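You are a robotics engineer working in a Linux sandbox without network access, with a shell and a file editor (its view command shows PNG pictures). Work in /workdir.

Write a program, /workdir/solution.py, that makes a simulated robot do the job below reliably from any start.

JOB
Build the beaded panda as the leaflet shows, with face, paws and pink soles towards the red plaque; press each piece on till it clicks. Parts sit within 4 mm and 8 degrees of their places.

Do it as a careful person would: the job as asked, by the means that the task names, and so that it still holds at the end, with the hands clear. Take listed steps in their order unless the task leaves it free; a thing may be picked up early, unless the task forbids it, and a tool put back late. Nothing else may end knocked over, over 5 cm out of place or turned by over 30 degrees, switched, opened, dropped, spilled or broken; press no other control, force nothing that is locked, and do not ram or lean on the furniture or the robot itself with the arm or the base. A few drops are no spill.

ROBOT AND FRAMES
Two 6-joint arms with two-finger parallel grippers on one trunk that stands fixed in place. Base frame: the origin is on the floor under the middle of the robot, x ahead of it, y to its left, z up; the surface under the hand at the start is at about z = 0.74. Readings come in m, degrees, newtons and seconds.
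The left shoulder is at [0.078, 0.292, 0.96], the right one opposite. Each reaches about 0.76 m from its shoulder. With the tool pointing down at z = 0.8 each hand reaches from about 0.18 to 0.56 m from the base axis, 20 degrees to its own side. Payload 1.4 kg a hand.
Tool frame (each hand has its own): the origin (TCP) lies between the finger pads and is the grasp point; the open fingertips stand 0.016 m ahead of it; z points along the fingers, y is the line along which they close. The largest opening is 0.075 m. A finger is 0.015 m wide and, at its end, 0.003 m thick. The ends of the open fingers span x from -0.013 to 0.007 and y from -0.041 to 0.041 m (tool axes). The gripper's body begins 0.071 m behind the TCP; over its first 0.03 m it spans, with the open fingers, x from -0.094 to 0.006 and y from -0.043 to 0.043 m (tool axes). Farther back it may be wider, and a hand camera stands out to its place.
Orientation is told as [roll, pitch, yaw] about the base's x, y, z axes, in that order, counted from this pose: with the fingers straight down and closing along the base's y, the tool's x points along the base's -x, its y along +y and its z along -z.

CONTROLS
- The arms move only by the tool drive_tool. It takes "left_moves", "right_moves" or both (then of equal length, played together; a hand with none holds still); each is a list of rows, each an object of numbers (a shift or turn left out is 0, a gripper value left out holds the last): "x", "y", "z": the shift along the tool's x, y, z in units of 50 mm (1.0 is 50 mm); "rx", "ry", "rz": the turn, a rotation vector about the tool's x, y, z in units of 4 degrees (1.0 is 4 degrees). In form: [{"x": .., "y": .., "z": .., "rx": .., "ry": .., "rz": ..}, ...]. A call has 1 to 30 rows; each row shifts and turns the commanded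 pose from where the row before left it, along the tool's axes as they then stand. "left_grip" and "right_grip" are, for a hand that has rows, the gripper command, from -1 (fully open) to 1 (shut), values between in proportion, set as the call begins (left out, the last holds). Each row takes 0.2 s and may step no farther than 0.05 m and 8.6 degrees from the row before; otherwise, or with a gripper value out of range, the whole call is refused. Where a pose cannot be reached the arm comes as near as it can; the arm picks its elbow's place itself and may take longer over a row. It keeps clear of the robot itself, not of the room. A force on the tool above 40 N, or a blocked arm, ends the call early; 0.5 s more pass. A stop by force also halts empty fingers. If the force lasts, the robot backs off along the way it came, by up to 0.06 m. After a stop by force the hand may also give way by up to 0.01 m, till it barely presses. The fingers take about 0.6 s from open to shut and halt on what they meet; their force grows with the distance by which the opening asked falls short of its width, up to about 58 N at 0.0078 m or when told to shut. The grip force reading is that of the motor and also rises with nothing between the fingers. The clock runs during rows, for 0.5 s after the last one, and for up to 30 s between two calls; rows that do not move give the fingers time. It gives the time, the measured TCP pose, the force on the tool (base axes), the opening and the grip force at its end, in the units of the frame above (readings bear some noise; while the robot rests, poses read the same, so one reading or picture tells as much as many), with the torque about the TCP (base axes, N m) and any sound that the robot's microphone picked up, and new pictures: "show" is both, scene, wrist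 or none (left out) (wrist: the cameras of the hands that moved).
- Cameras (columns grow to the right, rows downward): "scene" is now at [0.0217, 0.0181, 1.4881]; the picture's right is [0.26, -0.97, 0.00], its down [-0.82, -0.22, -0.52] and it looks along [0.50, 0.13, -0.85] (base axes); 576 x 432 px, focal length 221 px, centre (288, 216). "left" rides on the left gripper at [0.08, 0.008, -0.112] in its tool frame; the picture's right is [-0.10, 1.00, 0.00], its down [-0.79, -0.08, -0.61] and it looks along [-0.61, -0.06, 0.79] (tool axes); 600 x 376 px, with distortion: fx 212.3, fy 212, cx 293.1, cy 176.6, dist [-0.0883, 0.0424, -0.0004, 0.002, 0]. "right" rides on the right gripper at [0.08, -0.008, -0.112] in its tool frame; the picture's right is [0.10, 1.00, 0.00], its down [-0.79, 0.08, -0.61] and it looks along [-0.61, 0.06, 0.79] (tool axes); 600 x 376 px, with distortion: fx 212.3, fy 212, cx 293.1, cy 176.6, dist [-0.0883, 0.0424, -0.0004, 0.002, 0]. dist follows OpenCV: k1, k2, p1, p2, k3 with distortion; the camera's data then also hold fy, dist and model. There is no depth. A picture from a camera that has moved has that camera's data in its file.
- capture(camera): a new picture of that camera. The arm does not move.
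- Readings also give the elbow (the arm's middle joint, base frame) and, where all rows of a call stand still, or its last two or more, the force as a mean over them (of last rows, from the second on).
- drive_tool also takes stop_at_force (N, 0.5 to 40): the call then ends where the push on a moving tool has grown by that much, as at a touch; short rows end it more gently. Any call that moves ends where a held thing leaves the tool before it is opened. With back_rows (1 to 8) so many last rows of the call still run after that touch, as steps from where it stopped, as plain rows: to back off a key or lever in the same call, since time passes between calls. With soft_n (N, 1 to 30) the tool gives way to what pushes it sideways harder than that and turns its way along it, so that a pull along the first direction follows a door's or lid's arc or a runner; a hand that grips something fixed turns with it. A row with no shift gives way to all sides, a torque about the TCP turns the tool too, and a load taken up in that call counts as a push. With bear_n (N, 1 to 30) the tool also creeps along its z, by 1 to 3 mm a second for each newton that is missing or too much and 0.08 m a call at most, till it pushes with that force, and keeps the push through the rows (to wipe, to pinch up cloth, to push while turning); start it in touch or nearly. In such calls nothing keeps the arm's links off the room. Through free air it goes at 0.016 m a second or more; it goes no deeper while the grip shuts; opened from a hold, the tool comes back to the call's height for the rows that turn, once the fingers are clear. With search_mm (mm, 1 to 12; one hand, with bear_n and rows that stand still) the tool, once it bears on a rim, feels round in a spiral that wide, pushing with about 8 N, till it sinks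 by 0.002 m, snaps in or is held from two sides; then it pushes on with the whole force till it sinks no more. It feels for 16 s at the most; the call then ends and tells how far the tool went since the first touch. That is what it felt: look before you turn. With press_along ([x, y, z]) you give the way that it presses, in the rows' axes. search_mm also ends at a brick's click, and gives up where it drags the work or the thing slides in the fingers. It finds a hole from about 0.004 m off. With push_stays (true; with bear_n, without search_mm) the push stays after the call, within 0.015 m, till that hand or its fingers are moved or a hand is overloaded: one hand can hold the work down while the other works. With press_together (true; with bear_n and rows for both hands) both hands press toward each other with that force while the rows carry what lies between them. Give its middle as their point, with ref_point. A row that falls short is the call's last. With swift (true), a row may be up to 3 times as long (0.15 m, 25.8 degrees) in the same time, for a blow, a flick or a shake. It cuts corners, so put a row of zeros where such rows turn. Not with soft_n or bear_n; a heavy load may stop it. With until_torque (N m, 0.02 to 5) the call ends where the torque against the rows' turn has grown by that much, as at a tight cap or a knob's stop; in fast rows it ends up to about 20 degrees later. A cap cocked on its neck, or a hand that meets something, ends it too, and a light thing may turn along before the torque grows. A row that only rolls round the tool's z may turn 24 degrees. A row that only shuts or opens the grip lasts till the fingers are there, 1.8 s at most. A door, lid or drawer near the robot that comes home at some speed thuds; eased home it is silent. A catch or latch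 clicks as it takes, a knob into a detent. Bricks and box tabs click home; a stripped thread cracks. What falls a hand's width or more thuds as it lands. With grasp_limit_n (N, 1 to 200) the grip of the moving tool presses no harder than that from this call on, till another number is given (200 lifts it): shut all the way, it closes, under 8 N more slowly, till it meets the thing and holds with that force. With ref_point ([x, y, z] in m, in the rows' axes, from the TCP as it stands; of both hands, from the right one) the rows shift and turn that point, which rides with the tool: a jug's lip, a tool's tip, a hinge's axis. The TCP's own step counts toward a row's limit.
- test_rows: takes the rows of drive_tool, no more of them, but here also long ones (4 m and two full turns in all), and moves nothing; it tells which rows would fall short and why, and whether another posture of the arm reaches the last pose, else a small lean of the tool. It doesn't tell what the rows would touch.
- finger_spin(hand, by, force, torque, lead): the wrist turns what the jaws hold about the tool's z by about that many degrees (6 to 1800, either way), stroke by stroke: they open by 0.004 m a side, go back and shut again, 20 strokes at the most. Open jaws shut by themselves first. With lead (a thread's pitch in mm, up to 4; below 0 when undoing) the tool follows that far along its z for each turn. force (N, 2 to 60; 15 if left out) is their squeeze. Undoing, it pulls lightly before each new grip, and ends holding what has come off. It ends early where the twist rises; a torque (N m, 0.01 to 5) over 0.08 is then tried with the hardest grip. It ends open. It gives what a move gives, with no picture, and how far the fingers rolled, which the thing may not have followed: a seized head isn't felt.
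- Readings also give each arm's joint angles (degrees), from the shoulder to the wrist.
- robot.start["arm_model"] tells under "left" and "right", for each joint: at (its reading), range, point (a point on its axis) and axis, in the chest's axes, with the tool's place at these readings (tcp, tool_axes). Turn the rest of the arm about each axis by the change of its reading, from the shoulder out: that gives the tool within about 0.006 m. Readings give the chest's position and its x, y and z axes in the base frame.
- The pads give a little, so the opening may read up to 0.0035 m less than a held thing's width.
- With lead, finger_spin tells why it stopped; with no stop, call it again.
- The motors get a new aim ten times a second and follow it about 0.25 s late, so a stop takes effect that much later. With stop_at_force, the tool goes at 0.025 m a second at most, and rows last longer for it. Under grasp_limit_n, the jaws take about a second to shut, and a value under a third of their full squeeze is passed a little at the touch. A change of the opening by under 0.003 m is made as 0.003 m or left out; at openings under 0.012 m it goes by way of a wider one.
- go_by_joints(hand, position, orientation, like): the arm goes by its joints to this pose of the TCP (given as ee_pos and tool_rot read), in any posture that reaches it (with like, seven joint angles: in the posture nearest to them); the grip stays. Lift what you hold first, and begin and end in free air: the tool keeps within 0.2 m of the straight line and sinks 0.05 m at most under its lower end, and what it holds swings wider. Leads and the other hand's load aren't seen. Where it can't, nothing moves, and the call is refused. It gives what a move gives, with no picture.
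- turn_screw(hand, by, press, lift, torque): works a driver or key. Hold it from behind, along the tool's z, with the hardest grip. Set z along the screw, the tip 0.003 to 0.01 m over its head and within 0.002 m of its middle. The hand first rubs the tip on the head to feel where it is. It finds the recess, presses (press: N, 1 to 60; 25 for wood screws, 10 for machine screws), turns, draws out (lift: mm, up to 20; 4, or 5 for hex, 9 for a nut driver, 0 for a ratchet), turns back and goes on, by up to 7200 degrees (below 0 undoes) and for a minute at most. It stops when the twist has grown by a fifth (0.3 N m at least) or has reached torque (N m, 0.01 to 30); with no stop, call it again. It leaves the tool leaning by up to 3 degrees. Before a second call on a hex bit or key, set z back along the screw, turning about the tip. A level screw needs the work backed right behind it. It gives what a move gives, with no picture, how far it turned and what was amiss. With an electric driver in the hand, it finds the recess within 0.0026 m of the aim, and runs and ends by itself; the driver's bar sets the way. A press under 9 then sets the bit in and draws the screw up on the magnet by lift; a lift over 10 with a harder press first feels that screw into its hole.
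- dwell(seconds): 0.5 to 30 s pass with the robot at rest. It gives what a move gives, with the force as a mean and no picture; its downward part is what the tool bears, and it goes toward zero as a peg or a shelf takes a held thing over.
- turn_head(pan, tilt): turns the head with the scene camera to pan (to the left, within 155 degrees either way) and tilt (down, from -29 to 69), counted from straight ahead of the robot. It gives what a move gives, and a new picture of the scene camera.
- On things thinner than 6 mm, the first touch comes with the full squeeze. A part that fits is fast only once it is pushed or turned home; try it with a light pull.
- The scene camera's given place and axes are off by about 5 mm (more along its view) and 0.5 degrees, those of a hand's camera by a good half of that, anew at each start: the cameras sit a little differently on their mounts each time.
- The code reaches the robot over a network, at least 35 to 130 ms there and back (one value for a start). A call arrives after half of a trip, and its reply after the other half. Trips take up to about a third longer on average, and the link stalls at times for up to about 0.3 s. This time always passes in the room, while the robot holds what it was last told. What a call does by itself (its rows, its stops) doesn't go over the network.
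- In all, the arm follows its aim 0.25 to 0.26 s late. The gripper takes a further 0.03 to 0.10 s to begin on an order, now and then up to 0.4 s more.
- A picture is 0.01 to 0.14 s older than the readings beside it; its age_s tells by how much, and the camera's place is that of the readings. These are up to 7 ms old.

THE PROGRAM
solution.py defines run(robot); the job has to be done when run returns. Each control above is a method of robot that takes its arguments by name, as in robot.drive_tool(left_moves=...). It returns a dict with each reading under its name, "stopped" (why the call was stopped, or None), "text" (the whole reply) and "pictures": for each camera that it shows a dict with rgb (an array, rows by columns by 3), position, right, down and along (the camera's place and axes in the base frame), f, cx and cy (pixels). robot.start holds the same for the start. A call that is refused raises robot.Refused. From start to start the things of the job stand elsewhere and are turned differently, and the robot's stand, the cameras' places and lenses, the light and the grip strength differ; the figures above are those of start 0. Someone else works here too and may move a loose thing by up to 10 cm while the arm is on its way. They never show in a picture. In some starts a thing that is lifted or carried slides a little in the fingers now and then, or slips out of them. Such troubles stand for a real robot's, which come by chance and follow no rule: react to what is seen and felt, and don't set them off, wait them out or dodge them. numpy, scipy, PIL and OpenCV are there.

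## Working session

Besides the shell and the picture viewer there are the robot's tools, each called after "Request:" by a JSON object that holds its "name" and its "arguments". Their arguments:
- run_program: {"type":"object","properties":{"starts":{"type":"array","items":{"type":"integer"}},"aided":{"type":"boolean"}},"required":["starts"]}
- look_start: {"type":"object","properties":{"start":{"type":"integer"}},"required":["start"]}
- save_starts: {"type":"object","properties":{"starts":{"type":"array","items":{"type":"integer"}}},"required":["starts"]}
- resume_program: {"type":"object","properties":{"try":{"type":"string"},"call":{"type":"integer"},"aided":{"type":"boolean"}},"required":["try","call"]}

Start 0 reads:
clock: 0.0
left_ee_pos: [0.2796, 0.1826, 1.0249]
left_tool_rot: [0.2, 0.0, -0.1]
left_ft_force: [0.1, -0.1, 0.5]
left_moment: [0.02, -0.01, -0.05]
left_grip_width: 0.0749
left_grip_force: 0.0
left_joint angles: [24.1, 4.4, 0.0, 89.8, 85.9, 90.1, 24.0]
left_elbow: [0.097, 0.2841, 1.2232]
right_ee_pos: [0.3239, -0.0834, 0.9628]
right_tool_rot: [-0.1, -0.2, 0.1]
right_ft_force: [0.1, -0.3, 0.1]
right_moment: [0.01, 0.02, 0.01]
right_grip_width: 0.0749
right_grip_force: 0.1
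right_joint angles: [35.2, 23.1, 0.0, 80.5, 76.2, 90.2, 35.2]
right_elbow: [0.161, -0.2289, 1.2031]
chest position: [-0.0, -0.0002, 0.9601]
chest axes: [[1.0, -0.0002, 0.0], [0.0002, 1.0, 0.0], [0.0, 0.0, 1.0]]
head pan, tilt: [15.0, 58.6]
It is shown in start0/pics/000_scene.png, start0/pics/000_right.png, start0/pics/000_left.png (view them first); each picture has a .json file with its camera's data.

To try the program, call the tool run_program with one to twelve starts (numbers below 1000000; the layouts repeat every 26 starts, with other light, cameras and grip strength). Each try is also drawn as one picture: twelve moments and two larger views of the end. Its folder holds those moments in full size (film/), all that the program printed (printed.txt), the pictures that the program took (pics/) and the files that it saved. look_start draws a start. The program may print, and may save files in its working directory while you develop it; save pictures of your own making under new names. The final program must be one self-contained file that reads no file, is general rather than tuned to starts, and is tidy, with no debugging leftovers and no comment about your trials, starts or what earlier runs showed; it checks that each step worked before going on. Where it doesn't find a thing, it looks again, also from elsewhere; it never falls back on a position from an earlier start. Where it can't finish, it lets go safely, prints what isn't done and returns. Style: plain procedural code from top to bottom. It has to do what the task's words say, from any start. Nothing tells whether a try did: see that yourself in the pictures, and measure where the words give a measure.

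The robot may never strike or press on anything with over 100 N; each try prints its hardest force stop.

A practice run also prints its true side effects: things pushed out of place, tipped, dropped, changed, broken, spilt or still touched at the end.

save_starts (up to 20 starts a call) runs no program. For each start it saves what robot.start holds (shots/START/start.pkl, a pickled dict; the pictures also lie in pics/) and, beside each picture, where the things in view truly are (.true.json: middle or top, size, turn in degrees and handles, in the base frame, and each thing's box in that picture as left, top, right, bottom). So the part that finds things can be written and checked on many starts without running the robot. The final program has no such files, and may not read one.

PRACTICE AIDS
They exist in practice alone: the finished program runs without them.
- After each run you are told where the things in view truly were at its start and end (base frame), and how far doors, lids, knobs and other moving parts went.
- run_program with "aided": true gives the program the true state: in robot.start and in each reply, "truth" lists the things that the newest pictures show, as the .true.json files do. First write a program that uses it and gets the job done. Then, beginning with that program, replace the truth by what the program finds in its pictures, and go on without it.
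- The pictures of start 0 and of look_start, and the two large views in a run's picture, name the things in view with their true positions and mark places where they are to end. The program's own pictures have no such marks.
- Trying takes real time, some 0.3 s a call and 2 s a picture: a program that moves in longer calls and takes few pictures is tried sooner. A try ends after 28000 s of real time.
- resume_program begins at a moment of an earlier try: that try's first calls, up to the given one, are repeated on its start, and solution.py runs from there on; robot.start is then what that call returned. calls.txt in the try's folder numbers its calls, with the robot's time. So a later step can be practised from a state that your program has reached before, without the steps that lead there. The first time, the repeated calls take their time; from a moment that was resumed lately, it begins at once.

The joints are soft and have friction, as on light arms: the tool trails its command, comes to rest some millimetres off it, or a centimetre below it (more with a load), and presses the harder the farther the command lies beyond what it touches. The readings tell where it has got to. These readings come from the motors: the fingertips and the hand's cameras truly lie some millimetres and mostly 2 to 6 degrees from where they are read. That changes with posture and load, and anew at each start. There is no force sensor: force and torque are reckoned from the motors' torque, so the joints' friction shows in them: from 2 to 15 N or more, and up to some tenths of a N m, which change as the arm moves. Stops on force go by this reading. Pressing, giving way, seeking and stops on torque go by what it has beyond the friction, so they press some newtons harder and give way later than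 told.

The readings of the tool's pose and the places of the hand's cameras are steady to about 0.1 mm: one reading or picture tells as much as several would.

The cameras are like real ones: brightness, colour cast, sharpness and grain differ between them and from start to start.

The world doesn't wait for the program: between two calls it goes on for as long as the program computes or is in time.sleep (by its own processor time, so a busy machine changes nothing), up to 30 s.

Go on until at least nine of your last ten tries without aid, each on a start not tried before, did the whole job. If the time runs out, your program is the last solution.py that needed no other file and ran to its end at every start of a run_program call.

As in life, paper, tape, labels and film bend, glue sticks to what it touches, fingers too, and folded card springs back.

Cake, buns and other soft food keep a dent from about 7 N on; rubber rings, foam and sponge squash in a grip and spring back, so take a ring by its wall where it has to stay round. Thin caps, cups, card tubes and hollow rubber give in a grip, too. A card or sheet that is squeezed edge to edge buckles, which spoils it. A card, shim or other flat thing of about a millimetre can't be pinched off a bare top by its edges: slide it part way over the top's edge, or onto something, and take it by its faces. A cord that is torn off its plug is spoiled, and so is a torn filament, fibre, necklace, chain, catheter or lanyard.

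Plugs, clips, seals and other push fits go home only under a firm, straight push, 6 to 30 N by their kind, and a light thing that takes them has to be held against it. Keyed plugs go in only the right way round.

```bash
cd /workdir; ls -laR . | head -50; cat start0/pics/*.json; nproc; free -g; python3 -c "import cv2, scipy, numpy; print(cv2.__version__, scipy.__version__, numpy.__version__)"; python3 --version
```

```text
.:
total 16
drwxr-xr-x  4 agent agent 4096 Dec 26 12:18 .
drwxr-xr-x 22 root  root  4096 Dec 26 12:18 ..
drwxr-xr-x  2 agent agent 4096 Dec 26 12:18 pics
drwxr-xr-x  3 agent agent 4096 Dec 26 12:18 start0

./pics:
total 8
drwxr-xr-x 2 agent agent 4096 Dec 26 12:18 .
drwxr-xr-x 4 agent agent 4096 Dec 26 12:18 ..

./start0:
total 12
drwxr-xr-x 3 agent agent 4096 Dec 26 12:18 .
drwxr-xr-x 4 agent agent 4096 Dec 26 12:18 ..
drwxr-xr-x 2 agent agent 4096 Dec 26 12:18 pics

./start0/pics:
total 1040
drwxr-xr-x 2 agent agent   4096 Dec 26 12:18 .
drwxr-xr-x 3 agent agent   4096 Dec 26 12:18 ..
-rw-r--r-- 1 agent agent    277 Jan  1  1970 000_left.json
-rw-r--r-- 1 agent agent 353326 Jan  1  1970 000_left.png
-rw-r--r-- 1 agent agent    278 Jan  1  1970 000_right.json
-rw-r--r-- 1 agent agent 345584 Jan  1  1970 000_right.png
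-rw-r--r-- 1 agent agent    197 Jan  1  1970 000_scene.json
-rw-r--r-- 1 agent agent 335989 Jan  1  1970 000_scene.png
{"position": [0.2008, 0.1905, 1.1369], "right": [0.0994, 0.9951, 0.0036], "down": [0.7876, -0.0808, 0.6108], "along": [0.6081, -0.0578, -0.7918], "f": 212.3, "cx": 293.1, "cy": 176.6, "fy": 212.0, "dist": [-0.0883, 0.0424, -0.0004, 0.002, 0], "model": "radial", "age_s": 0.031}{"position": [0.2429, -0.0919, 1.0737], "right": [-0.0985, 0.9951, -0.0015], "down": [0.7849, 0.0787, 0.6147], "along": [0.6118, 0.0594, -0.7888], "f": 212.3, "cx": 293.1, "cy": 176.6, "fy": 212.0, "dist": [-0.0883, 0.0424, -0.0004, 0.002, 0], "model": "radial", "age_s": 0.033}{"position": [0.0217, 0.0181, 1.4881], "right": [0.2587, -0.966, 0.0], "down": [-0.8244, -0.2208, -0.5211], "along": [0.5034, 0.1348, -0.8535], "f": 221.2, "cx": 288.0, "cy": 216.0, "age_s": 0.027}2
               total        used        free      shared  buff/cache   available
Mem:               3           0           3           0           0           3
Swap:              0           0           0
4.12.0 1.16.1 2.3.5
Python 3.13.15
```

View /workdir/start0/pics/000_scene.png

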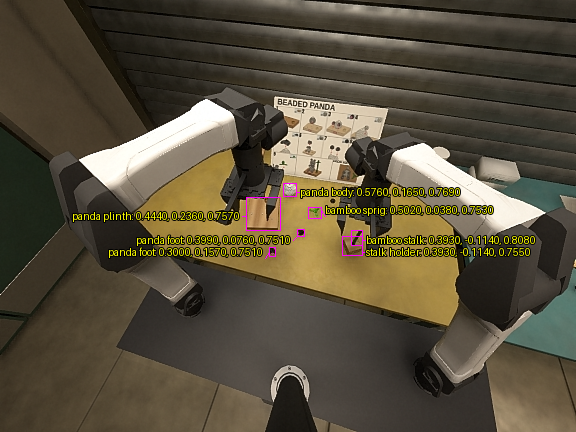

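View /workdir/start0/pics/000_right.png

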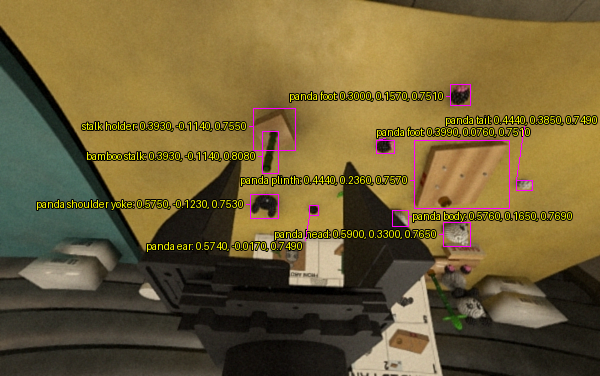

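View /workdir/start0/pics/000_left.png

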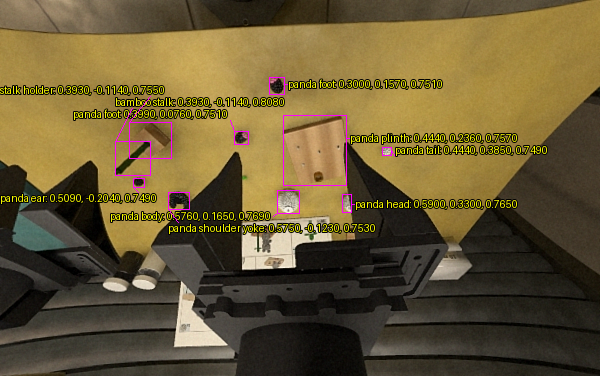

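Request:
{"name": "save_starts", "arguments": {"starts": [0,1,2,3,4,5,6,7,8,9,10,11,12]}}

```text
shots/0: start.pkl, pics/000_scene.true.json, pics/000_right.true.json, pics/000_left.true.json
shots/1: start.pkl, pics/000_scene.true.json, pics/000_right.true.json, pics/000_left.true.json
shots/2: start.pkl, pics/000_scene.true.json, pics/000_right.true.json, pics/000_left.true.json
shots/3: start.pkl, pics/000_scene.true.json, pics/000_right.true.json, pics/000_left.true.json
shots/4: start.pkl, pics/000_scene.true.json, pics/000_right.true.json, pics/000_left.true.json
shots/5: start.pkl, pics/000_scene.true.json, pics/000_right.true.json, pics/000_left.true.json
shots/6: start.pkl, pics/000_scene.true.json, pics/000_right.true.json, pics/000_left.true.json
shots/7: start.pkl, pics/000_scene.true.json, pics/000_right.true.json, pics/000_left.true.json
shots/8: start.pkl, pics/000_scene.true.json, pics/000_right.true.json, pics/000_left.true.json
shots/9: start.pkl, pics/000_scene.true.json, pics/000_right.true.json, pics/000_left.true.json
shots/10: start.pkl, pics/000_scene.true.json, pics/000_right.true.json, pics/000_left.true.json
shots/11: start.pkl, pics/000_scene.true.json, pics/000_right.true.json, pics/000_left.true.json
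shots/12: start.pkl, pics/000_scene.true.json, pics/000_right.true.json, pics/000_left.true.json
```

Request:
{"name": "look_start", "arguments": {"start": 1}}

```text
clock: 0.0
left_ee_pos: [0.2805, 0.4343, 0.9617]
left_tool_rot: [0.8, -0.1, 0.1]
left_ft_force: [0.8, -0.2, -0.4]
left_moment: [-0.02, -0.01, 0.02]
left_grip_width: 0.075
left_grip_force: 0.0
left_joint angles: [-26.6, 5.1, 0.0, 103.4, 71.1, 90.7, -26.5]
left_elbow: [0.099, 0.3191, 1.2231]
right_ee_pos: [0.3458, -0.1911, 0.9628]
right_tool_rot: [0.2, 0.0, -0.2]
right_ft_force: [-0.1, -0.6, -0.4]
right_moment: [-0.01, 0.01, -0.04]
right_grip_width: 0.075
right_grip_force: 0.1
right_joint angles: [18.2, 16.5, 0.0, 89.5, 73.9, 89.9, 18.4]
right_elbow: [0.1501, -0.2702, 1.2129]
chest position: [-0.0001, 0.0, 0.9599]
chest axes: [[1.0, -0.0002, 0.0], [0.0002, 1.0, 0.0], [0.0, 0.0, 1.0]]
head pan, tilt: [8.9, 58.3]
pictures: runs/002_start1/pics/000_scene.png, runs/002_start1/pics/000_right.png, runs/002_start1/pics/000_left.png
```

```bash
cd /workdir; ls -R shots/0 runs; cat shots/0/pics/000_scene.true.json; echo; cat shots/0/pics/000_right.true.json; echo; python3 -c "
import pickle
s=pickle.load(open('shots/0/start.pkl','rb'))
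for k,v in s.items():
    if k=='pictures':
        for c,p in v.items(): print(c,{a:(b if a!='rgb' else b.shape) for a,b in p.items()})
    else: print(k,':',v)
"
```

```text
runs:
002_start1

runs/002_start1:
pics

runs/002_start1/pics:
000_left.json
000_left.png
000_right.json
000_right.png
000_scene.json
000_scene.png

shots/0:
pics
start.pkl

shots/0/pics:
000_left.json
000_left.png
000_left.true.json
000_right.json
000_right.png
000_right.true.json
000_scene.json
000_scene.png
000_scene.true.json
{"time_s": 0.0, "things": [{"name": "panda plinth", "centre": [0.444, 0.236, 0.757], "size": [0.14, 0.12, 0.034], "yaw": 14.0, "tilt": 0, "foot_top_z": [0.74, 0.774], "box": [246, 197, 280, 230]}, {"name": "panda body", "centre": [0.576, 0.165, 0.769], "size": [0.056, 0.056, 0.058], "yaw": -11.0, "tilt": 0, "foot_top_z": [0.74, 0.798], "box": [283, 183, 296, 196]}, {"name": "panda shoulder yoke", "centre": [0.575, -0.123, 0.753], "size": [0.057, 0.059, 0.027], "yaw": 78.0, "tilt": 0, "foot_top_z": [0.74, 0.767]}, {"name": "panda head", "centre": [0.59, 0.33, 0.765], "size": [0.054, 0.053, 0.05], "yaw": -121.0, "tilt": 0, "foot_top_z": [0.74, 0.79]}, {"name": "panda ear", "centre": [0.574, -0.017, 0.749], "size": [0.022, 0.022, 0.018], "yaw": -149.0, "tilt": 0, "foot_top_z": [0.74, 0.758]}, {"name": "panda foot", "centre": [0.399, 0.076, 0.751], "size": [0.024, 0.03, 0.022], "yaw": -150.0, "tilt": 0, "foot_top_z": [0.74, 0.762], "box": [297, 229, 304, 236]}, {"name": "panda ear", "centre": [0.509, -0.204, 0.749], "size": [0.022, 0.022, 0.018], "yaw": 151.0, "tilt": 0, "foot_top_z": [0.74, 0.758]}, {"name": "panda foot", "centre": [0.3, 0.157, 0.751], "size": [0.024, 0.03, 0.022], "yaw": -66.0, "tilt": 0, "foot_top_z": [0.74, 0.762], "box": [269, 247, 275, 256]}, {"name": "panda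 tail", "centre": [0.444, 0.385, 0.749], "size": [0.02, 0.02, 0.019], "yaw": -59.0, "tilt": 0, "foot_top_z": [0.74, 0.759]}, {"name": "bamboo stalk", "centre": [0.393, -0.114, 0.808], "size": [0.012, 0.012, 0.124], "yaw": -60.0, "tilt": 0, "foot_top_z": [0.746, 0.87], "box": [351, 230, 362, 245]}, {"name": "bamboo sprig", "centre": [0.502, 0.038, 0.753], "size": [0.045, 0.051, 0.026], "yaw": -152.0, "tilt": 0, "foot_top_z": [0.74, 0.766], "box": [308, 207, 321, 218]}, {"name": "stalk holder", "centre": [0.393, -0.114, 0.755], "size": [0.05, 0.05, 0.03], "yaw": -60.0, "tilt": 0, "foot_top_z": [0.74, 0.77], "box": [342, 236, 362, 255]}]}
{"time_s": 0.0, "things": [{"name": "panda plinth", "centre": [0.444, 0.236, 0.757], "size": [0.14, 0.12, 0.034], "yaw": 14.0, "tilt": 0, "foot_top_z": [0.74, 0.774], "box": [414, 140, 509, 208]}, {"name": "panda body", "centre": [0.576, 0.165, 0.769], "size": [0.056, 0.056, 0.058], "yaw": -11.0, "tilt": 0, "foot_top_z": [0.74, 0.798], "box": [392, 210, 408, 226]}, {"name": "panda shoulder yoke", "centre": [0.575, -0.123, 0.753], "size": [0.057, 0.059, 0.027], "yaw": 78.0, "tilt": 0, "foot_top_z": [0.74, 0.767], "box": [250, 194, 278, 218]}, {"name": "panda head", "centre": [0.59, 0.33, 0.765], "size": [0.054, 0.053, 0.05], "yaw": -121.0, "tilt": 0, "foot_top_z": [0.74, 0.79], "box": [443, 222, 470, 246]}, {"name": "panda ear", "centre": [0.574, -0.017, 0.749], "size": [0.022, 0.022, 0.018], "yaw": -149.0, "tilt": 0, "foot_top_z": [0.74, 0.758], "box": [309, 205, 318, 215]}, {"name": "panda foot", "centre": [0.399, 0.076, 0.751], "size": [0.024, 0.03, 0.022], "yaw": -150.0, "tilt": 0, "foot_top_z": [0.74, 0.762], "box": [376, 140, 394, 153]}, {"name": "panda ear", "centre": [0.509, -0.204, 0.749], "size": [0.022, 0.022, 0.018], "yaw": 151.0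, "tilt": 0, "foot_top_z": [0.74, 0.758]}, {"name": "panda foot", "centre": [0.3, 0.157, 0.751], "size": [0.024, 0.03, 0.022], "yaw": -66.0, "tilt": 0, "foot_top_z": [0.74, 0.762], "box": [450, 84, 470, 105]}, {"name": "panda tail", "centre": [0.444, 0.385, 0.749], "size": [0.02, 0.02, 0.019], "yaw": -59.0, "tilt": 0, "foot_top_z": [0.74, 0.759], "box": [516, 180, 532, 190]}, {"name": "bamboo stalk", "centre": [0.393, -0.114, 0.808], "size": [0.012, 0.012, 0.124], "yaw": -60.0, "tilt": 0, "foot_top_z": [0.746, 0.87], "box": [262, 131, 278, 173]}, {"name": "bamboo sprig", "centre": [0.502, 0.038, 0.753], "size": [0.045, 0.051, 0.026], "yaw": -152.0, "tilt": 0, "foot_top_z": [0.74, 0.766]}, {"name": "stalk holder", "centre": [0.393, -0.114, 0.755], "size": [0.05, 0.05, 0.03], "yaw": -60.0, "tilt": 0, "foot_top_z": [0.74, 0.77], "box": [253, 108, 295, 150]}]}
stopped : None
text : clock: 0.0
left_ee_pos: [0.2796, 0.1826, 1.0249]
left_tool_rot: [0.2, 0.0, -0.1]
left_ft_force: [0.1, -0.1, 0.5]
left_moment: [0.02, -0.01, -0.05]
left_grip_width: 0.0749
left_grip_force: 0.0
left_joint angles: [24.1, 4.4, 0.0, 89.8, 85.9, 90.1, 24.0]
left_elbow: [0.097, 0.2841, 1.2232]
right_ee_pos: [0.3239, -0.0834, 0.9628]
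right_tool_rot: [-0.1, -0.2, 0.1]
right_ft_force: [0.1, -0.3, 0.1]
right_moment: [0.01, 0.02, 0.01]
right_grip_width: 0.0749
right_grip_force: 0.1
right_joint angles: [35.2, 23.1, 0.0, 80.5, 76.2, 90.2, 35.2]
right_elbow: [0.161, -0.2289, 1.2031]
chest position: [-0.0, -0.0002, 0.9601]
chest axes: [[1.0, -0.0002, 0.0], [0.0002, 1.0, 0.0], [0.0, 0.0, 1.0]]
head pan, tilt: [15.0, 58.6]
clock : 0.0
left_ee_pos : [0.2796, 0.1826, 1.0249]
left_tool_rot : [0.2, 0.0, -0.1]
left_ft_force : [0.1, -0.1, 0.5]
left_moment : [0.02, -0.01, -0.05]
left_grip_width : 0.0749
left_grip_force : 0.0
left_joint angles : [24.1, 4.4, 0.0, 89.8, 85.9, 90.1, 24.0]
left_elbow : [0.097, 0.2841, 1.2232]
right_ee_pos : [0.3239, -0.0834, 0.9628]
right_tool_rot : [-0.1, -0.2, 0.1]
right_ft_force : [0.1, -0.3, 0.1]
right_moment : [0.01, 0.02, 0.01]
right_grip_width : 0.0749
right_grip_force : 0.1
right_joint angles : [35.2, 23.1, 0.0, 80.5, 76.2, 90.2, 35.2]
right_elbow : [0.161, -0.2289, 1.2031]
chest position : [-0.0, -0.0002, 0.9601]
chest axes : [[1.0, -0.0002, 0.0], [0.0002, 1.0, 0.0], [0.0, 0.0, 1.0]]
head pan, tilt : [15.0, 58.6]
scene {'position': array([0.0217, 0.0181, 1.4881]), 'right': array([ 0.2587, -0.966 ,  0.    ]), 'down': array([-0.8244, -0.2208, -0.5211]), 'along': array([ 0.5034,  0.1348, -0.8535]), 'f': 221.2, 'cx': 288.0, 'cy': 216.0, 'age_s': 0.027, 'rgb': (432, 576, 3)}
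right {'position': array([ 0.2429, -0.0919,  1.0737]), 'right': array([-0.0985,  0.9951, -0.0015]), 'down': array([0.7849, 0.0787, 0.6147]), 'along': array([ 0.6118,  0.0594, -0.7888]), 'f': 212.3, 'cx': 293.1, 'cy': 176.6, 'fy': 212.0, 'dist': array([-0.0883,  0.0424, -0.0004,  0.002 ,  0.    ]), 'model': 'radial', 'age_s': 0.033, 'rgb': (376, 600, 3)}
left {'position': array([0.2008, 0.1905, 1.1369]), 'right': array([0.0994, 0.9951, 0.0036]), 'down': array([ 0.7876, -0.0808,  0.6108]), 'along': array([ 0.6081, -0.0578, -0.7918]), 'f': 212.3, 'cx': 293.1, 'cy': 176.6, 'fy': 212.0, 'dist': array([-0.0883,  0.0424, -0.0004,  0.002 ,  0.    ]), 'model': 'radial', 'age_s': 0.031, 'rgb': (376, 600, 3)}
arm_model : {'left': {'at': [24.09, 4.36, 0.0, 89.8, 85.95, 90.14, 24.0], 'range': [[-148.0, 173.0], [-88.0, 118.0], [0.0, 0.0], [2.0, 175.0], [-88.0, 88.0], [2.0, 178.0], [-118.0, 118.0]], 'point': [[0.06, 0.3, -0.0409], [0.0782, 0.2918, 0.0], [0.0782, 0.2918, 0.0], [0.0966, 0.2836, 0.2632], [0.3236, 0.1821, 0.3053], [0.3596, 0.1661, 0.2312], [0.3235, 0.1823, 0.196]], 'axis': [[0.0, 0.0, -1.0], [0.4082, 0.9129, 0.0], [0.0, 0.0, 0.0], [0.4082, 0.9129, 0.0], [0.4082, 0.9129, 0.0], [0.9129, -0.4082, -0.0019], [0.0007, -0.003, 1.0]], 'slides': [False, False, False, False, False, False, False], 'tcp': [0.2794, 0.1828, 0.065], 'tool_axes': [[-1.0, 0.0016, 0.0007], [0.0016, 1.0, 0.003], [-0.0007, 0.003, -1.0]]}, 'right': {'at': [35.25, 23.15, 0.0, 80.49, 76.24, 90.22, 35.17], 'range': [[-148.0, 173.0], [-88.0, 118.0], [0.0, 0.0], [2.0, 175.0], [-88.0, 88.0], [2.0, 178.0], [-118.0, 118.0]], 'point': [[0.06, -0.3, -0.0409], [0.0763, -0.2884, 0.0], [0.0763, -0.2884, 0.0], [0.1611, -0.2285, 0.2427], [0.3671, -0.083, 0.2433], [0.3995, -0.0601, 0.1694], [0.3673, -0.083, 0.134]], 'axis': [[0.0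, 0.0, 1.0], [-0.5771, 0.8167, 0.0], [0.0, 0.0, 0.0], [-0.5771, 0.8167, 0.0], [-0.5771, 0.8167, 0.0], [-0.8167, -0.5771, -0.002], [0.0039, -0.002, -1.0]], 'slides': [False, False, False, False, False, False, False], 'tcp': [0.3238, -0.0833, 0.0028], 'tool_axes': [[-1.0, -0.0013, -0.0039], [-0.0013, 1.0, -0.002], [0.0039, -0.002, -1.0]]}}
```

Request:
{"name": "save_starts", "arguments": {"starts": [13,14,15,16,17,18,19,20,21,22,23,24,25]}}

```text
shots/13: start.pkl, pics/000_scene.true.json, pics/000_right.true.json, pics/000_left.true.json
shots/14: start.pkl, pics/000_scene.true.json, pics/000_right.true.json, pics/000_left.true.json
shots/15: start.pkl, pics/000_scene.true.json, pics/000_right.true.json, pics/000_left.true.json
shots/16: start.pkl, pics/000_scene.true.json, pics/000_right.true.json, pics/000_left.true.json
shots/17: start.pkl, pics/000_scene.true.json, pics/000_right.true.json, pics/000_left.true.json
shots/18: start.pkl, pics/000_scene.true.json, pics/000_right.true.json, pics/000_left.true.json
shots/19: start.pkl, pics/000_scene.true.json, pics/000_right.true.json, pics/000_left.true.json
shots/20: start.pkl, pics/000_scene.true.json, pics/000_right.true.json, pics/000_left.true.json
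shots/21: start.pkl, pics/000_scene.true.json, pics/000_right.true.json, pics/000_left.true.json
shots/22: start.pkl, pics/000_scene.true.json, pics/000_right.true.json, pics/000_left.true.json
shots/23: start.pkl, pics/000_scene.true.json, pics/000_right.true.json, pics/000_left.true.json
shots/24: start.pkl, pics/000_scene.true.json, pics/000_right.true.json, pics/000_left.true.json
shots/25: start.pkl, pics/000_scene.true.json, pics/000_right.true.json, pics/000_left.true.json
```

View /workdir/runs/002_start1/pics/000_scene.png

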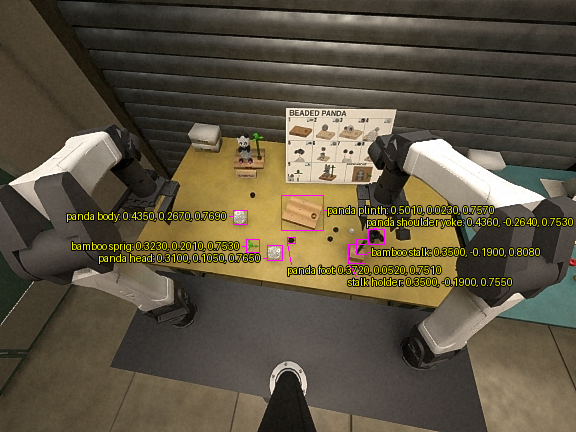

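```bash
cd /workdir; python3 -c "
import json
import numpy as np
for s in range(26):
    t=json.load(open(f'shots/{s}/pics/000_scene.true.json'))['things']
    print(s, ' | '.join('%s %.3f %.3f %d'%(x['name'].replace('panda ','').replace('bamboo ','').replace('shoulder ','').replace('stalk holder','hold'),x['centre'][0],x['centre'][1],x['yaw']) for x in t))
    print('   ', set((tuple(x['size']), x['tilt'], tuple(x['foot_top_z'])) for x in t) if s<4 else t[0]['foot_top_z'])
"
python3 -c "
import pickle, numpy as np, cv2
ims=[]
for s in range(26):
    d=pickle.load(open(f'shots/{s}/start.pkl','rb'))
    ims.append(d['pictures']['scene']['rgb'][70:330,100:480])
    print(s,d['left_ee_pos'],d['right_ee_pos'],d['head pan, tilt'],d['pictures']['scene']['f'],d['pictures']['scene']['position'],d['pictures']['left']['f'],d['pictures']['right']['f'],d['pictures']['left']['dist'], d['pictures']['left']['cx'], d['pictures']['left']['cy'])
ims+= [ims[0]*0]*2
for k in range(2):
    rows=[np.hstack(ims[k*16+i*4:k*16+i*4+4]) for i in range(4 if k==0 else 3)]
    cv2.imwrite(f'/tmp/all{k}.png',np.vstack(rows)[:,:,::-1])
"

```

```text
0 plinth 0.444 0.236 14 | body 0.576 0.165 -11 | yoke 0.575 -0.123 78 | head 0.590 0.330 -121 | ear 0.574 -0.017 -149 | foot 0.399 0.076 -150 | ear 0.509 -0.204 151 | foot 0.300 0.157 -66 | tail 0.444 0.385 -59 | stalk 0.393 -0.114 -60 | sprig 0.502 0.038 -152 | hold 0.393 -0.114 -60
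    {((0.14, 0.12, 0.034), 0, (0.74, 0.774)), ((0.022, 0.022, 0.018), 0, (0.74, 0.758)), ((0.057, 0.059, 0.027), 0, (0.74, 0.767)), ((0.012, 0.012, 0.124), 0, (0.746, 0.87)), ((0.054, 0.053, 0.05), 0, (0.74, 0.79)), ((0.05, 0.05, 0.03), 0, (0.74, 0.77)), ((0.02, 0.02, 0.019), 0, (0.74, 0.759)), ((0.045, 0.051, 0.026), 0, (0.74, 0.766)), ((0.024, 0.03, 0.022), 0, (0.74, 0.762)), ((0.056, 0.056, 0.058), 0, (0.74, 0.798))}
1 plinth 0.501 0.023 -102 | body 0.435 0.267 -144 | yoke 0.436 -0.264 -73 | head 0.310 0.105 94 | ear 0.399 -0.094 -117 | foot 0.559 0.246 98 | ear 0.442 -0.114 -171 | foot 0.372 0.052 175 | tail 0.445 -0.174 118 | stalk 0.350 -0.190 -95 | sprig 0.323 0.201 154 | hold 0.350 -0.190 -95
    {((0.14, 0.12, 0.034), 0, (0.74, 0.774)), ((0.022, 0.022, 0.018), 0, (0.74, 0.758)), ((0.057, 0.059, 0.027), 0, (0.74, 0.767)), ((0.012, 0.012, 0.124), 0, (0.746, 0.87)), ((0.054, 0.053, 0.05), 0, (0.74, 0.79)), ((0.05, 0.05, 0.03), 0, (0.74, 0.77)), ((0.02, 0.02, 0.019), 0, (0.74, 0.759)), ((0.045, 0.051, 0.026), 0, (0.74, 0.766)), ((0.024, 0.03, 0.022), 0, (0.74, 0.762)), ((0.056, 0.056, 0.058), 0, (0.74, 0.798))}
2 plinth 0.558 0.170 -133 | body 0.497 0.377 -39 | yoke 0.258 0.087 -131 | head 0.392 0.264 -47 | foot 0.316 0.241 118 | ear 0.565 -0.028 149 | foot 0.483 0.043 5 | tail 0.331 0.087 -22 | stalk 0.497 -0.093 -112 | sprig 0.406 -0.038 36 | hold 0.497 -0.093 -112
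    {((0.14, 0.12, 0.034), 0, (0.74, 0.774)), ((0.022, 0.022, 0.018), 0, (0.74, 0.758)), ((0.057, 0.059, 0.027), 0, (0.74, 0.767)), ((0.012, 0.012, 0.124), 0, (0.746, 0.87)), ((0.054, 0.053, 0.05), 0, (0.74, 0.79)), ((0.05, 0.05, 0.03), 0, (0.74, 0.77)), ((0.02, 0.02, 0.019), 0, (0.74, 0.759)), ((0.045, 0.051, 0.026), 0, (0.74, 0.766)), ((0.024, 0.03, 0.022), 0, (0.74, 0.762)), ((0.056, 0.056, 0.058), 0, (0.74, 0.798))}
3 plinth 0.406 0.110 -76 | body 0.497 0.302 -43 | yoke 0.488 -0.019 179 | head 0.238 0.224 4 | ear 0.567 0.100 109 | foot 0.297 -0.017 -22 | ear 0.226 -0.139 -58 | foot 0.350 -0.068 146 | tail 0.311 0.271 78 | stalk 0.450 -0.125 -56 | sprig 0.352 -0.154 -73 | hold 0.450 -0.125 -56
    {((0.14, 0.12, 0.034), 0, (0.74, 0.774)), ((0.022, 0.022, 0.018), 0, (0.74, 0.758)), ((0.057, 0.059, 0.027), 0, (0.74, 0.767)), ((0.012, 0.012, 0.124), 0, (0.746, 0.87)), ((0.054, 0.053, 0.05), 0, (0.74, 0.79)), ((0.05, 0.05, 0.03), 0, (0.74, 0.77)), ((0.02, 0.02, 0.019), 0, (0.74, 0.759)), ((0.045, 0.051, 0.026), 0, (0.74, 0.766)), ((0.024, 0.03, 0.022), 0, (0.74, 0.762)), ((0.056, 0.056, 0.058), 0, (0.74, 0.798))}
4 plinth 0.468 0.047 16 | body 0.277 0.127 34 | yoke 0.478 -0.229 -92 | head 0.547 0.354 30 | ear 0.573 0.176 -96 | foot 0.518 0.175 -59 | ear 0.226 -0.076 134 | foot 0.204 0.186 72 | tail 0.435 0.240 -105 | stalk 0.493 -0.106 -107 | sprig 0.382 -0.162 -61 | hold 0.493 -0.106 -107 | leaflet 0.704 -0.019 -92 | sample sign 0.615 0.398 -84
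    [0.74, 0.774]
5 plinth 0.477 0.048 -90 | body 0.350 0.118 -116 | yoke 0.590 -0.188 55 | head 0.511 0.215 179 | ear 0.557 -0.285 86 | foot 0.271 -0.027 -96 | ear 0.368 -0.021 -65 | foot 0.579 -0.086 35 | tail 0.498 -0.253 -143 | stalk 0.450 -0.110 -79 | sprig 0.618 0.006 -135 | hold 0.450 -0.110 -79 | sample sign 0.665 0.298 -84
    [0.74, 0.774]
6 plinth 0.561 0.109 -94 | body 0.364 0.296 -135 | yoke 0.412 0.080 127 | head 0.551 0.386 -74 | ear 0.435 -0.177 156 | foot 0.605 0.256 100 | ear 0.407 -0.007 31 | foot 0.301 -0.060 -7 | tail 0.422 0.202 145 | stalk 0.470 -0.105 -62 | sprig 0.560 -0.017 30 | hold 0.470 -0.105 -62 | sample sign 0.715 0.398 -84
    [0.74, 0.774]
7 plinth 0.509 0.072 86 | body 0.446 0.226 -19 | yoke 0.329 -0.121 -56 | head 0.300 0.227 95 | ear 0.369 -0.233 -178 | foot 0.340 0.095 8 | ear 0.293 -0.035 32 | foot 0.417 -0.035 -83 | tail 0.416 0.142 -174 | stalk 0.458 -0.138 -56 | sprig 0.539 -0.108 -6 | hold 0.458 -0.138 -56
    [0.74, 0.774]
8 plinth 0.489 0.223 -102 | body 0.346 0.360 -32 | yoke 0.466 0.050 155 | head 0.363 0.266 118 | ear 0.498 -0.059 -24 | foot 0.316 0.194 82 | ear 0.589 0.335 25 | foot 0.531 0.385 -30 | tail 0.380 0.198 112 | stalk 0.436 -0.043 -90 | sprig 0.580 0.046 -111 | hold 0.436 -0.043 -90
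    [0.74, 0.774]
9 plinth 0.533 0.168 -89 | body 0.423 0.360 161 | yoke 0.291 -0.105 63 | head 0.290 0.246 -68 | ear 0.427 0.009 -5 | foot 0.289 0.138 -155 | ear 0.498 -0.041 145 | foot 0.415 0.063 -16 | tail 0.302 0.064 106 | stalk 0.515 -0.168 -105 | sprig 0.530 0.038 108 | hold 0.515 -0.168 -105
    [0.74, 0.774]
10 plinth 0.549 0.205 94 | body 0.511 0.507 -175 | yoke 0.409 0.129 -38 | head 0.558 0.394 -176 | ear 0.446 0.257 -33 | foot 0.509 0.315 55 | ear 0.482 -0.153 -48 | foot 0.673 0.283 -124 | tail 0.653 0.194 101 | stalk 0.604 0.076 -73 | sprig 0.464 0.022 136 | hold 0.604 0.076 -73
    [0.74, 0.774]
11 plinth 0.448 0.060 100 | body 0.371 0.194 -89 | yoke 0.582 -0.145 93 | head 0.499 0.232 -59 | ear 0.407 -0.212 -38 | foot 0.561 0.305 76 | ear 0.597 0.058 62 | foot 0.408 -0.094 169 | tail 0.541 -0.316 34 | stalk 0.474 -0.123 -87 | sprig 0.613 -0.252 -12 | hold 0.474 -0.123 -87
    [0.74, 0.774]
12 plinth 0.535 0.130 -90 | body 0.427 0.258 74 | yoke 0.546 -0.030 65 | head 0.635 0.269 -146 | ear 0.339 0.091 -38 | foot 0.409 0.077 -109 | ear 0.642 -0.039 -139 | foot 0.350 0.141 -31 | tail 0.420 0.159 -172 | stalk 0.408 -0.054 -68 | sprig 0.526 -0.149 165 | hold 0.408 -0.054 -68
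    [0.74, 0.774]
13 plinth 0.590 0.099 -175 | body 0.405 0.197 -140 | yoke 0.305 0.130 -167 | head 0.446 0.100 -85 | ear 0.579 -0.197 -111 | foot 0.524 -0.063 -74 | ear 0.450 -0.192 42 | foot 0.420 -0.140 -41 | tail 0.556 0.266 -91 | stalk 0.613 -0.128 -81 | sprig 0.366 -0.040 -160
    [0.74, 0.774]
14 plinth 0.452 0.019 -135 | body 0.536 0.284 81 | yoke 0.359 -0.261 -1 | head 0.424 0.272 -53 | ear 0.626 0.149 -80 | foot 0.249 -0.034 17 | ear 0.595 -0.013 63 | foot 0.329 -0.110 -140 | tail 0.521 -0.121 -135 | stalk 0.408 -0.171 -71 | sprig 0.299 0.032 -80 | hold 0.408 -0.171 -71
    [0.74, 0.774]
15 plinth 0.530 0.176 -58 | body 0.664 0.290 -83 | yoke 0.471 -0.081 103 | head 0.375 0.324 113 | ear 0.407 0.073 165 | foot 0.365 0.219 -88 | ear 0.415 0.019 -50 | foot 0.614 0.391 -48 | tail 0.582 0.050 99 | stalk 0.560 -0.092 -103 | sprig 0.407 -0.171 132 | hold 0.560 -0.092 -103
    [0.74, 0.774]
16 plinth 0.445 0.010 -13 | body 0.608 -0.042 153 | yoke 0.351 -0.120 -173 | head 0.507 -0.161 72 | ear 0.454 -0.271 -119 | foot 0.570 0.189 130 | ear 0.644 -0.142 -103 | foot 0.431 0.225 -143 | tail 0.454 0.169 67 | stalk 0.332 -0.222 -69 | sprig 0.583 -0.295 37 | hold 0.332 -0.222 -69 | sample sign 0.665 0.298 -84
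    [0.74, 0.774]
17 plinth 0.509 0.160 3 | body 0.281 0.019 158 | yoke 0.457 -0.009 -23 | head 0.586 0.285 171 | ear 0.569 0.059 -155 | foot 0.287 0.285 -178 | ear 0.421 -0.145 173 | foot 0.371 -0.008 -124 | tail 0.374 0.139 45 | stalk 0.367 -0.078 -115 | sprig 0.587 -0.035 72 | hold 0.367 -0.078 -115 | sample sign 0.665 0.348 -84
    [0.74, 0.774]
18 plinth 0.475 0.261 25 | body 0.451 0.390 176 | yoke 0.274 0.096 -82 | head 0.269 0.200 -170 | ear 0.531 0.102 150 | foot 0.337 0.248 20 | ear 0.449 -0.098 109 | foot 0.389 0.438 -176 | tail 0.337 0.138 -121 | stalk 0.409 0.080 -65 | sprig 0.203 0.016 6 | hold 0.409 0.080 -65 | leaflet 0.718 0.165 -96 | sample sign 0.615 0.498 -84
    [0.74, 0.774]
19 plinth 0.404 0.217 -87 | body 0.547 0.267 -173 | yoke 0.308 0.042 -77 | head 0.509 0.040 -91 | ear 0.285 0.137 -115 | foot 0.474 0.360 -109 | ear 0.437 0.002 41 | foot 0.367 0.108 108 | tail 0.518 0.137 -89 | stalk 0.430 -0.092 -69 | sprig 0.217 0.067 -166 | sample sign 0.615 0.448 -84 | hold 0.430 -0.092 -69 | leaflet 0.722 0.058 -89
    [0.74, 0.774]
20 plinth 0.379 0.159 170 | body 0.406 0.297 -123 | yoke 0.226 0.197 -69 | head 0.250 0.282 -4 | ear 0.486 0.290 155 | foot 0.260 0.058 162 | ear 0.507 -0.061 -26 | foot 0.521 0.069 -149 | tail 0.494 0.231 167 | stalk 0.463 -0.154 -107 | sprig 0.381 -0.005 74 | hold 0.463 -0.154 -107 | sample sign 0.615 0.398 -84 | leaflet 0.677 0.041 -87
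    [0.74, 0.774]
21 plinth 0.500 0.091 -16 | body 0.576 0.297 -126 | yoke 0.437 -0.238 148 | head 0.347 0.049 -166 | foot 0.408 0.227 78 | ear 0.390 -0.143 -54 | foot 0.600 0.196 93 | tail 0.494 -0.160 31 | stalk 0.626 -0.113 -67 | sprig 0.457 -0.092 -171 | hold 0.626 -0.113 -67
    [0.74, 0.774]
22 plinth 0.347 0.135 96 | body 0.615 0.366 -18 | yoke 0.436 -0.050 177 | head 0.571 0.161 124 | ear 0.477 -0.114 78 | foot 0.467 0.024 59 | ear 0.644 0.125 74 | foot 0.574 -0.236 -38 | tail 0.470 0.146 -86 | stalk 0.520 -0.039 -80 | sprig 0.604 0.049 86 | hold 0.520 -0.039 -80
    [0.74, 0.774]
23 plinth 0.479 0.185 -165 | body 0.334 0.085 -42 | yoke 0.326 -0.118 -77 | head 0.358 0.426 -128 | ear 0.254 0.117 54 | foot 0.426 0.021 -151 | ear 0.516 0.063 39 | foot 0.430 -0.068 -70 | tail 0.613 0.166 -49 | stalk 0.518 -0.068 -125 | sprig 0.505 -0.190 -138 | hold 0.518 -0.068 -125
    [0.74, 0.774]
24 plinth 0.559 0.094 -33 | body 0.290 0.125 -2 | yoke 0.458 -0.301 103 | head 0.555 0.290 -119 | ear 0.397 0.074 78 | foot 0.320 0.208 39 | ear 0.374 0.018 -156 | foot 0.412 0.251 166 | tail 0.623 -0.096 16 | stalk 0.422 -0.101 -65 | sprig 0.536 -0.201 -25 | hold 0.422 -0.101 -65
    [0.74, 0.774]
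25 plinth 0.539 0.075 -82 | body 0.412 0.268 30 | yoke 0.474 -0.084 0 | head 0.547 0.245 152 | ear 0.436 0.153 120 | foot 0.393 0.064 -124 | ear 0.402 -0.030 156 | foot 0.577 0.342 170 | tail 0.592 -0.035 -111 | stalk 0.627 -0.176 -54 | sprig 0.322 -0.056 -153 | hold 0.627 -0.176 -54
    [0.74, 0.774]
0 [0.2796, 0.1826, 1.0249] [0.3239, -0.0834, 0.9628] [15.0, 58.6] 221.2 [0.0217 0.0181 1.4881] 212.3 212.3 [-0.0883  0.0424 -0.0004  0.002   0.    ] 293.1 176.6
1 [0.2805, 0.4343, 0.9617] [0.3458, -0.1911, 0.9628] [8.9, 58.3] 217.1 [0.0236 0.0109 1.4886] 212.3 212.3 [-0.0883  0.0424 -0.0004  0.002   0.    ] 293.1 176.6
2 [0.334, 0.2103, 0.9632] [0.3134, -0.1124, 0.9629] [13.1, 61.7] 214.8 [0.0186 0.015  1.4844] 212.3 212.3 [-0.0883  0.0424 -0.0004  0.002   0.    ] 293.1 176.6
3 [0.293, 0.1622, 1.0159] [0.2514, -0.1048, 1.023] [4.2, 63.0] 285.9 [0.0186 0.0048 1.4829] 212.3 212.3 [-0.0883  0.0424 -0.0004  0.002   0.    ] 293.1 176.6
4 [0.258, 0.4641, 1.0062] [0.3074, -0.1284, 0.9627] [11.4, 63.1] 246.3 [0.0175 0.0128 1.4829] 212.3 212.3 [-0.0883  0.0424 -0.0004  0.002   0.    ] 293.1 176.6
5 [0.286, 0.4247, 0.9597] [0.3373, -0.2045, 0.9618] [-4.5, 57.5] 259.0 [ 0.0251 -0.0055  1.4896] 212.3 212.3 [-0.0883  0.0424 -0.0004  0.002   0.    ] 293.1 176.6
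6 [0.3577, 0.2276, 0.9613] [0.2739, -0.443, 0.9605] [18.8, 62.8] 279.0 [0.0155 0.0209 1.4832] 212.3 212.3 [-0.0883  0.0424 -0.0004  0.002   0.    ] 293.1 176.6
7 [0.2718, 0.4476, 1.0215] [0.2876, -0.1694, 0.9869] [-12.7, 64.8] 274.2 [ 0.015  -0.0138  1.481 ] 212.3 212.3 [-0.0883  0.0424 -0.0004  0.002   0.    ] 293.1 176.6
8 [0.3186, 0.2945, 1.0175] [0.2996, -0.4001, 0.9572] [38.0, 57.1] 218.4 [0.0106 0.0442 1.4901] 212.3 212.3 [-0.0883  0.0424 -0.0004  0.002   0.    ] 293.1 176.6
9 [0.2987, 0.1484, 0.9857] [0.317, -0.1019, 0.963] [8.6, 61.8] 233.3 [0.0195 0.0098 1.4843] 212.3 212.3 [-0.0883  0.0424 -0.0004  0.002   0.    ] 293.1 176.6
10 [0.3596, 0.2934, 0.9617] [0.2932, -0.4111, 0.9584] [2.3, 53.1] 249.3 [0.0302 0.0031 1.4953] 212.3 212.3 [-0.0883  0.0424 -0.0004  0.002   0.    ] 293.1 176.6
11 [0.2897, 0.4193, 0.9597] [0.3241, -0.2241, 0.9976] [-3.5, 58.9] 242.4 [ 0.0236 -0.0043  1.4878] 212.3 212.3 [-0.0883  0.0424 -0.0004  0.002   0.    ] 293.1 176.6
12 [0.2967, 0.1512, 1.0237] [0.3207, -0.0947, 0.9619] [7.7, 57.9] 240.2 [0.0242 0.0095 1.489 ] 212.3 212.3 [-0.0883  0.0424 -0.0004  0.002   0.    ] 293.1 176.6
13 [0.3048, 0.1318, 0.9634] [0.2695, -0.4537, 0.9614] [7.7, 51.0] 262.6 [0.0316 0.0105 1.4981] 212.3 212.3 [-0.0883  0.0424 -0.0004  0.002   0.    ] 293.1 176.6
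14 [0.3184, 0.0974, 0.9636] [0.3032, -0.1414, 0.9631] [0.7, 61.2] 234.1 [2.090e-02 8.000e-04 1.485e+00] 212.3 212.3 [-0.0883  0.0424 -0.0004  0.002   0.    ] 293.1 176.6
15 [0.2492, 0.4765, 0.9621] [0.3013, -0.1396, 1.0167] [0.0, 55.4] 270.5 [0.0276 0.     1.4922] 212.3 212.3 [-0.0883  0.0424 -0.0004  0.002   0.    ] 293.1 176.6
16 [0.2876, 0.4211, 0.9625] [0.3254, -0.2235, 0.9629] [-10.7, 62.0] 245.4 [ 0.0189 -0.0123  1.4842] 212.3 212.3 [-0.0883  0.0424 -0.0004  0.002   0.    ] 293.1 176.6
17 [0.3459, 0.1893, 0.9627] [0.3225, -0.0851, 0.9628] [15.7, 60.8] 239.5 [0.019  0.0183 1.4856] 212.3 212.3 [-0.0883  0.0424 -0.0004  0.002   0.    ] 293.1 176.6
18 [0.3173, 0.2351, 0.9634] [0.2705, -0.017, 0.9625] [25.5, 64.1] 261.1 [0.0112 0.0273 1.4817] 212.3 212.3 [-0.0883  0.0424 -0.0004  0.002   0.    ] 293.1 176.6
19 [0.3535, 0.2589, 0.9621] [0.3005, -0.3945, 0.9593] [7.6, 62.4] 248.1 [0.0189 0.0086 1.4837] 212.3 212.3 [-0.0883  0.0424 -0.0004  0.002   0.    ] 293.1 176.6
20 [0.3109, 0.2383, 0.9916] [0.3049, -0.3912, 0.9614] [20.4, 63.4] 279.7 [0.0142 0.0223 1.4825] 212.3 212.3 [-0.0883  0.0424 -0.0004  0.002   0.    ] 293.1 176.6
21 [0.2774, 0.4431, 0.9625] [0.3342, -0.2077, 0.9628] [2.7, 57.8] 262.6 [0.0249 0.0034 1.4891] 212.3 212.3 [-0.0883  0.0424 -0.0004  0.002   0.    ] 293.1 176.6
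22 [0.2776, 0.1849, 1.022] [0.3165, -0.1053, 0.9632] [2.1, 59.5] 259.2 [0.023  0.0025 1.4871] 212.3 212.3 [-0.0883  0.0424 -0.0004  0.002   0.    ] 293.1 176.6
23 [0.2931, 0.1606, 0.9954] [0.2622, -0.0773, 0.9972] [15.8, 60.4] 273.3 [0.0193 0.0185 1.486 ] 212.3 212.3 [-0.0883  0.0424 -0.0004  0.002   0.    ] 293.1 176.6
24 [0.315, 0.1122, 0.9642] [0.3521, -0.1781, 0.9626] [1.6, 60.2] 283.1 [0.0221 0.002  1.4863] 212.3 212.3 [-0.0883  0.0424 -0.0004  0.002   0.    ] 293.1 176.6
25 [0.257, 0.4697, 0.9605] [0.3025, -0.1424, 0.9621] [3.7, 55.6] 292.2 [0.0273 0.0048 1.4919] 212.3 212.3 [-0.0883  0.0424 -0.0004  0.002   0.    ] 293.1 176.6
```

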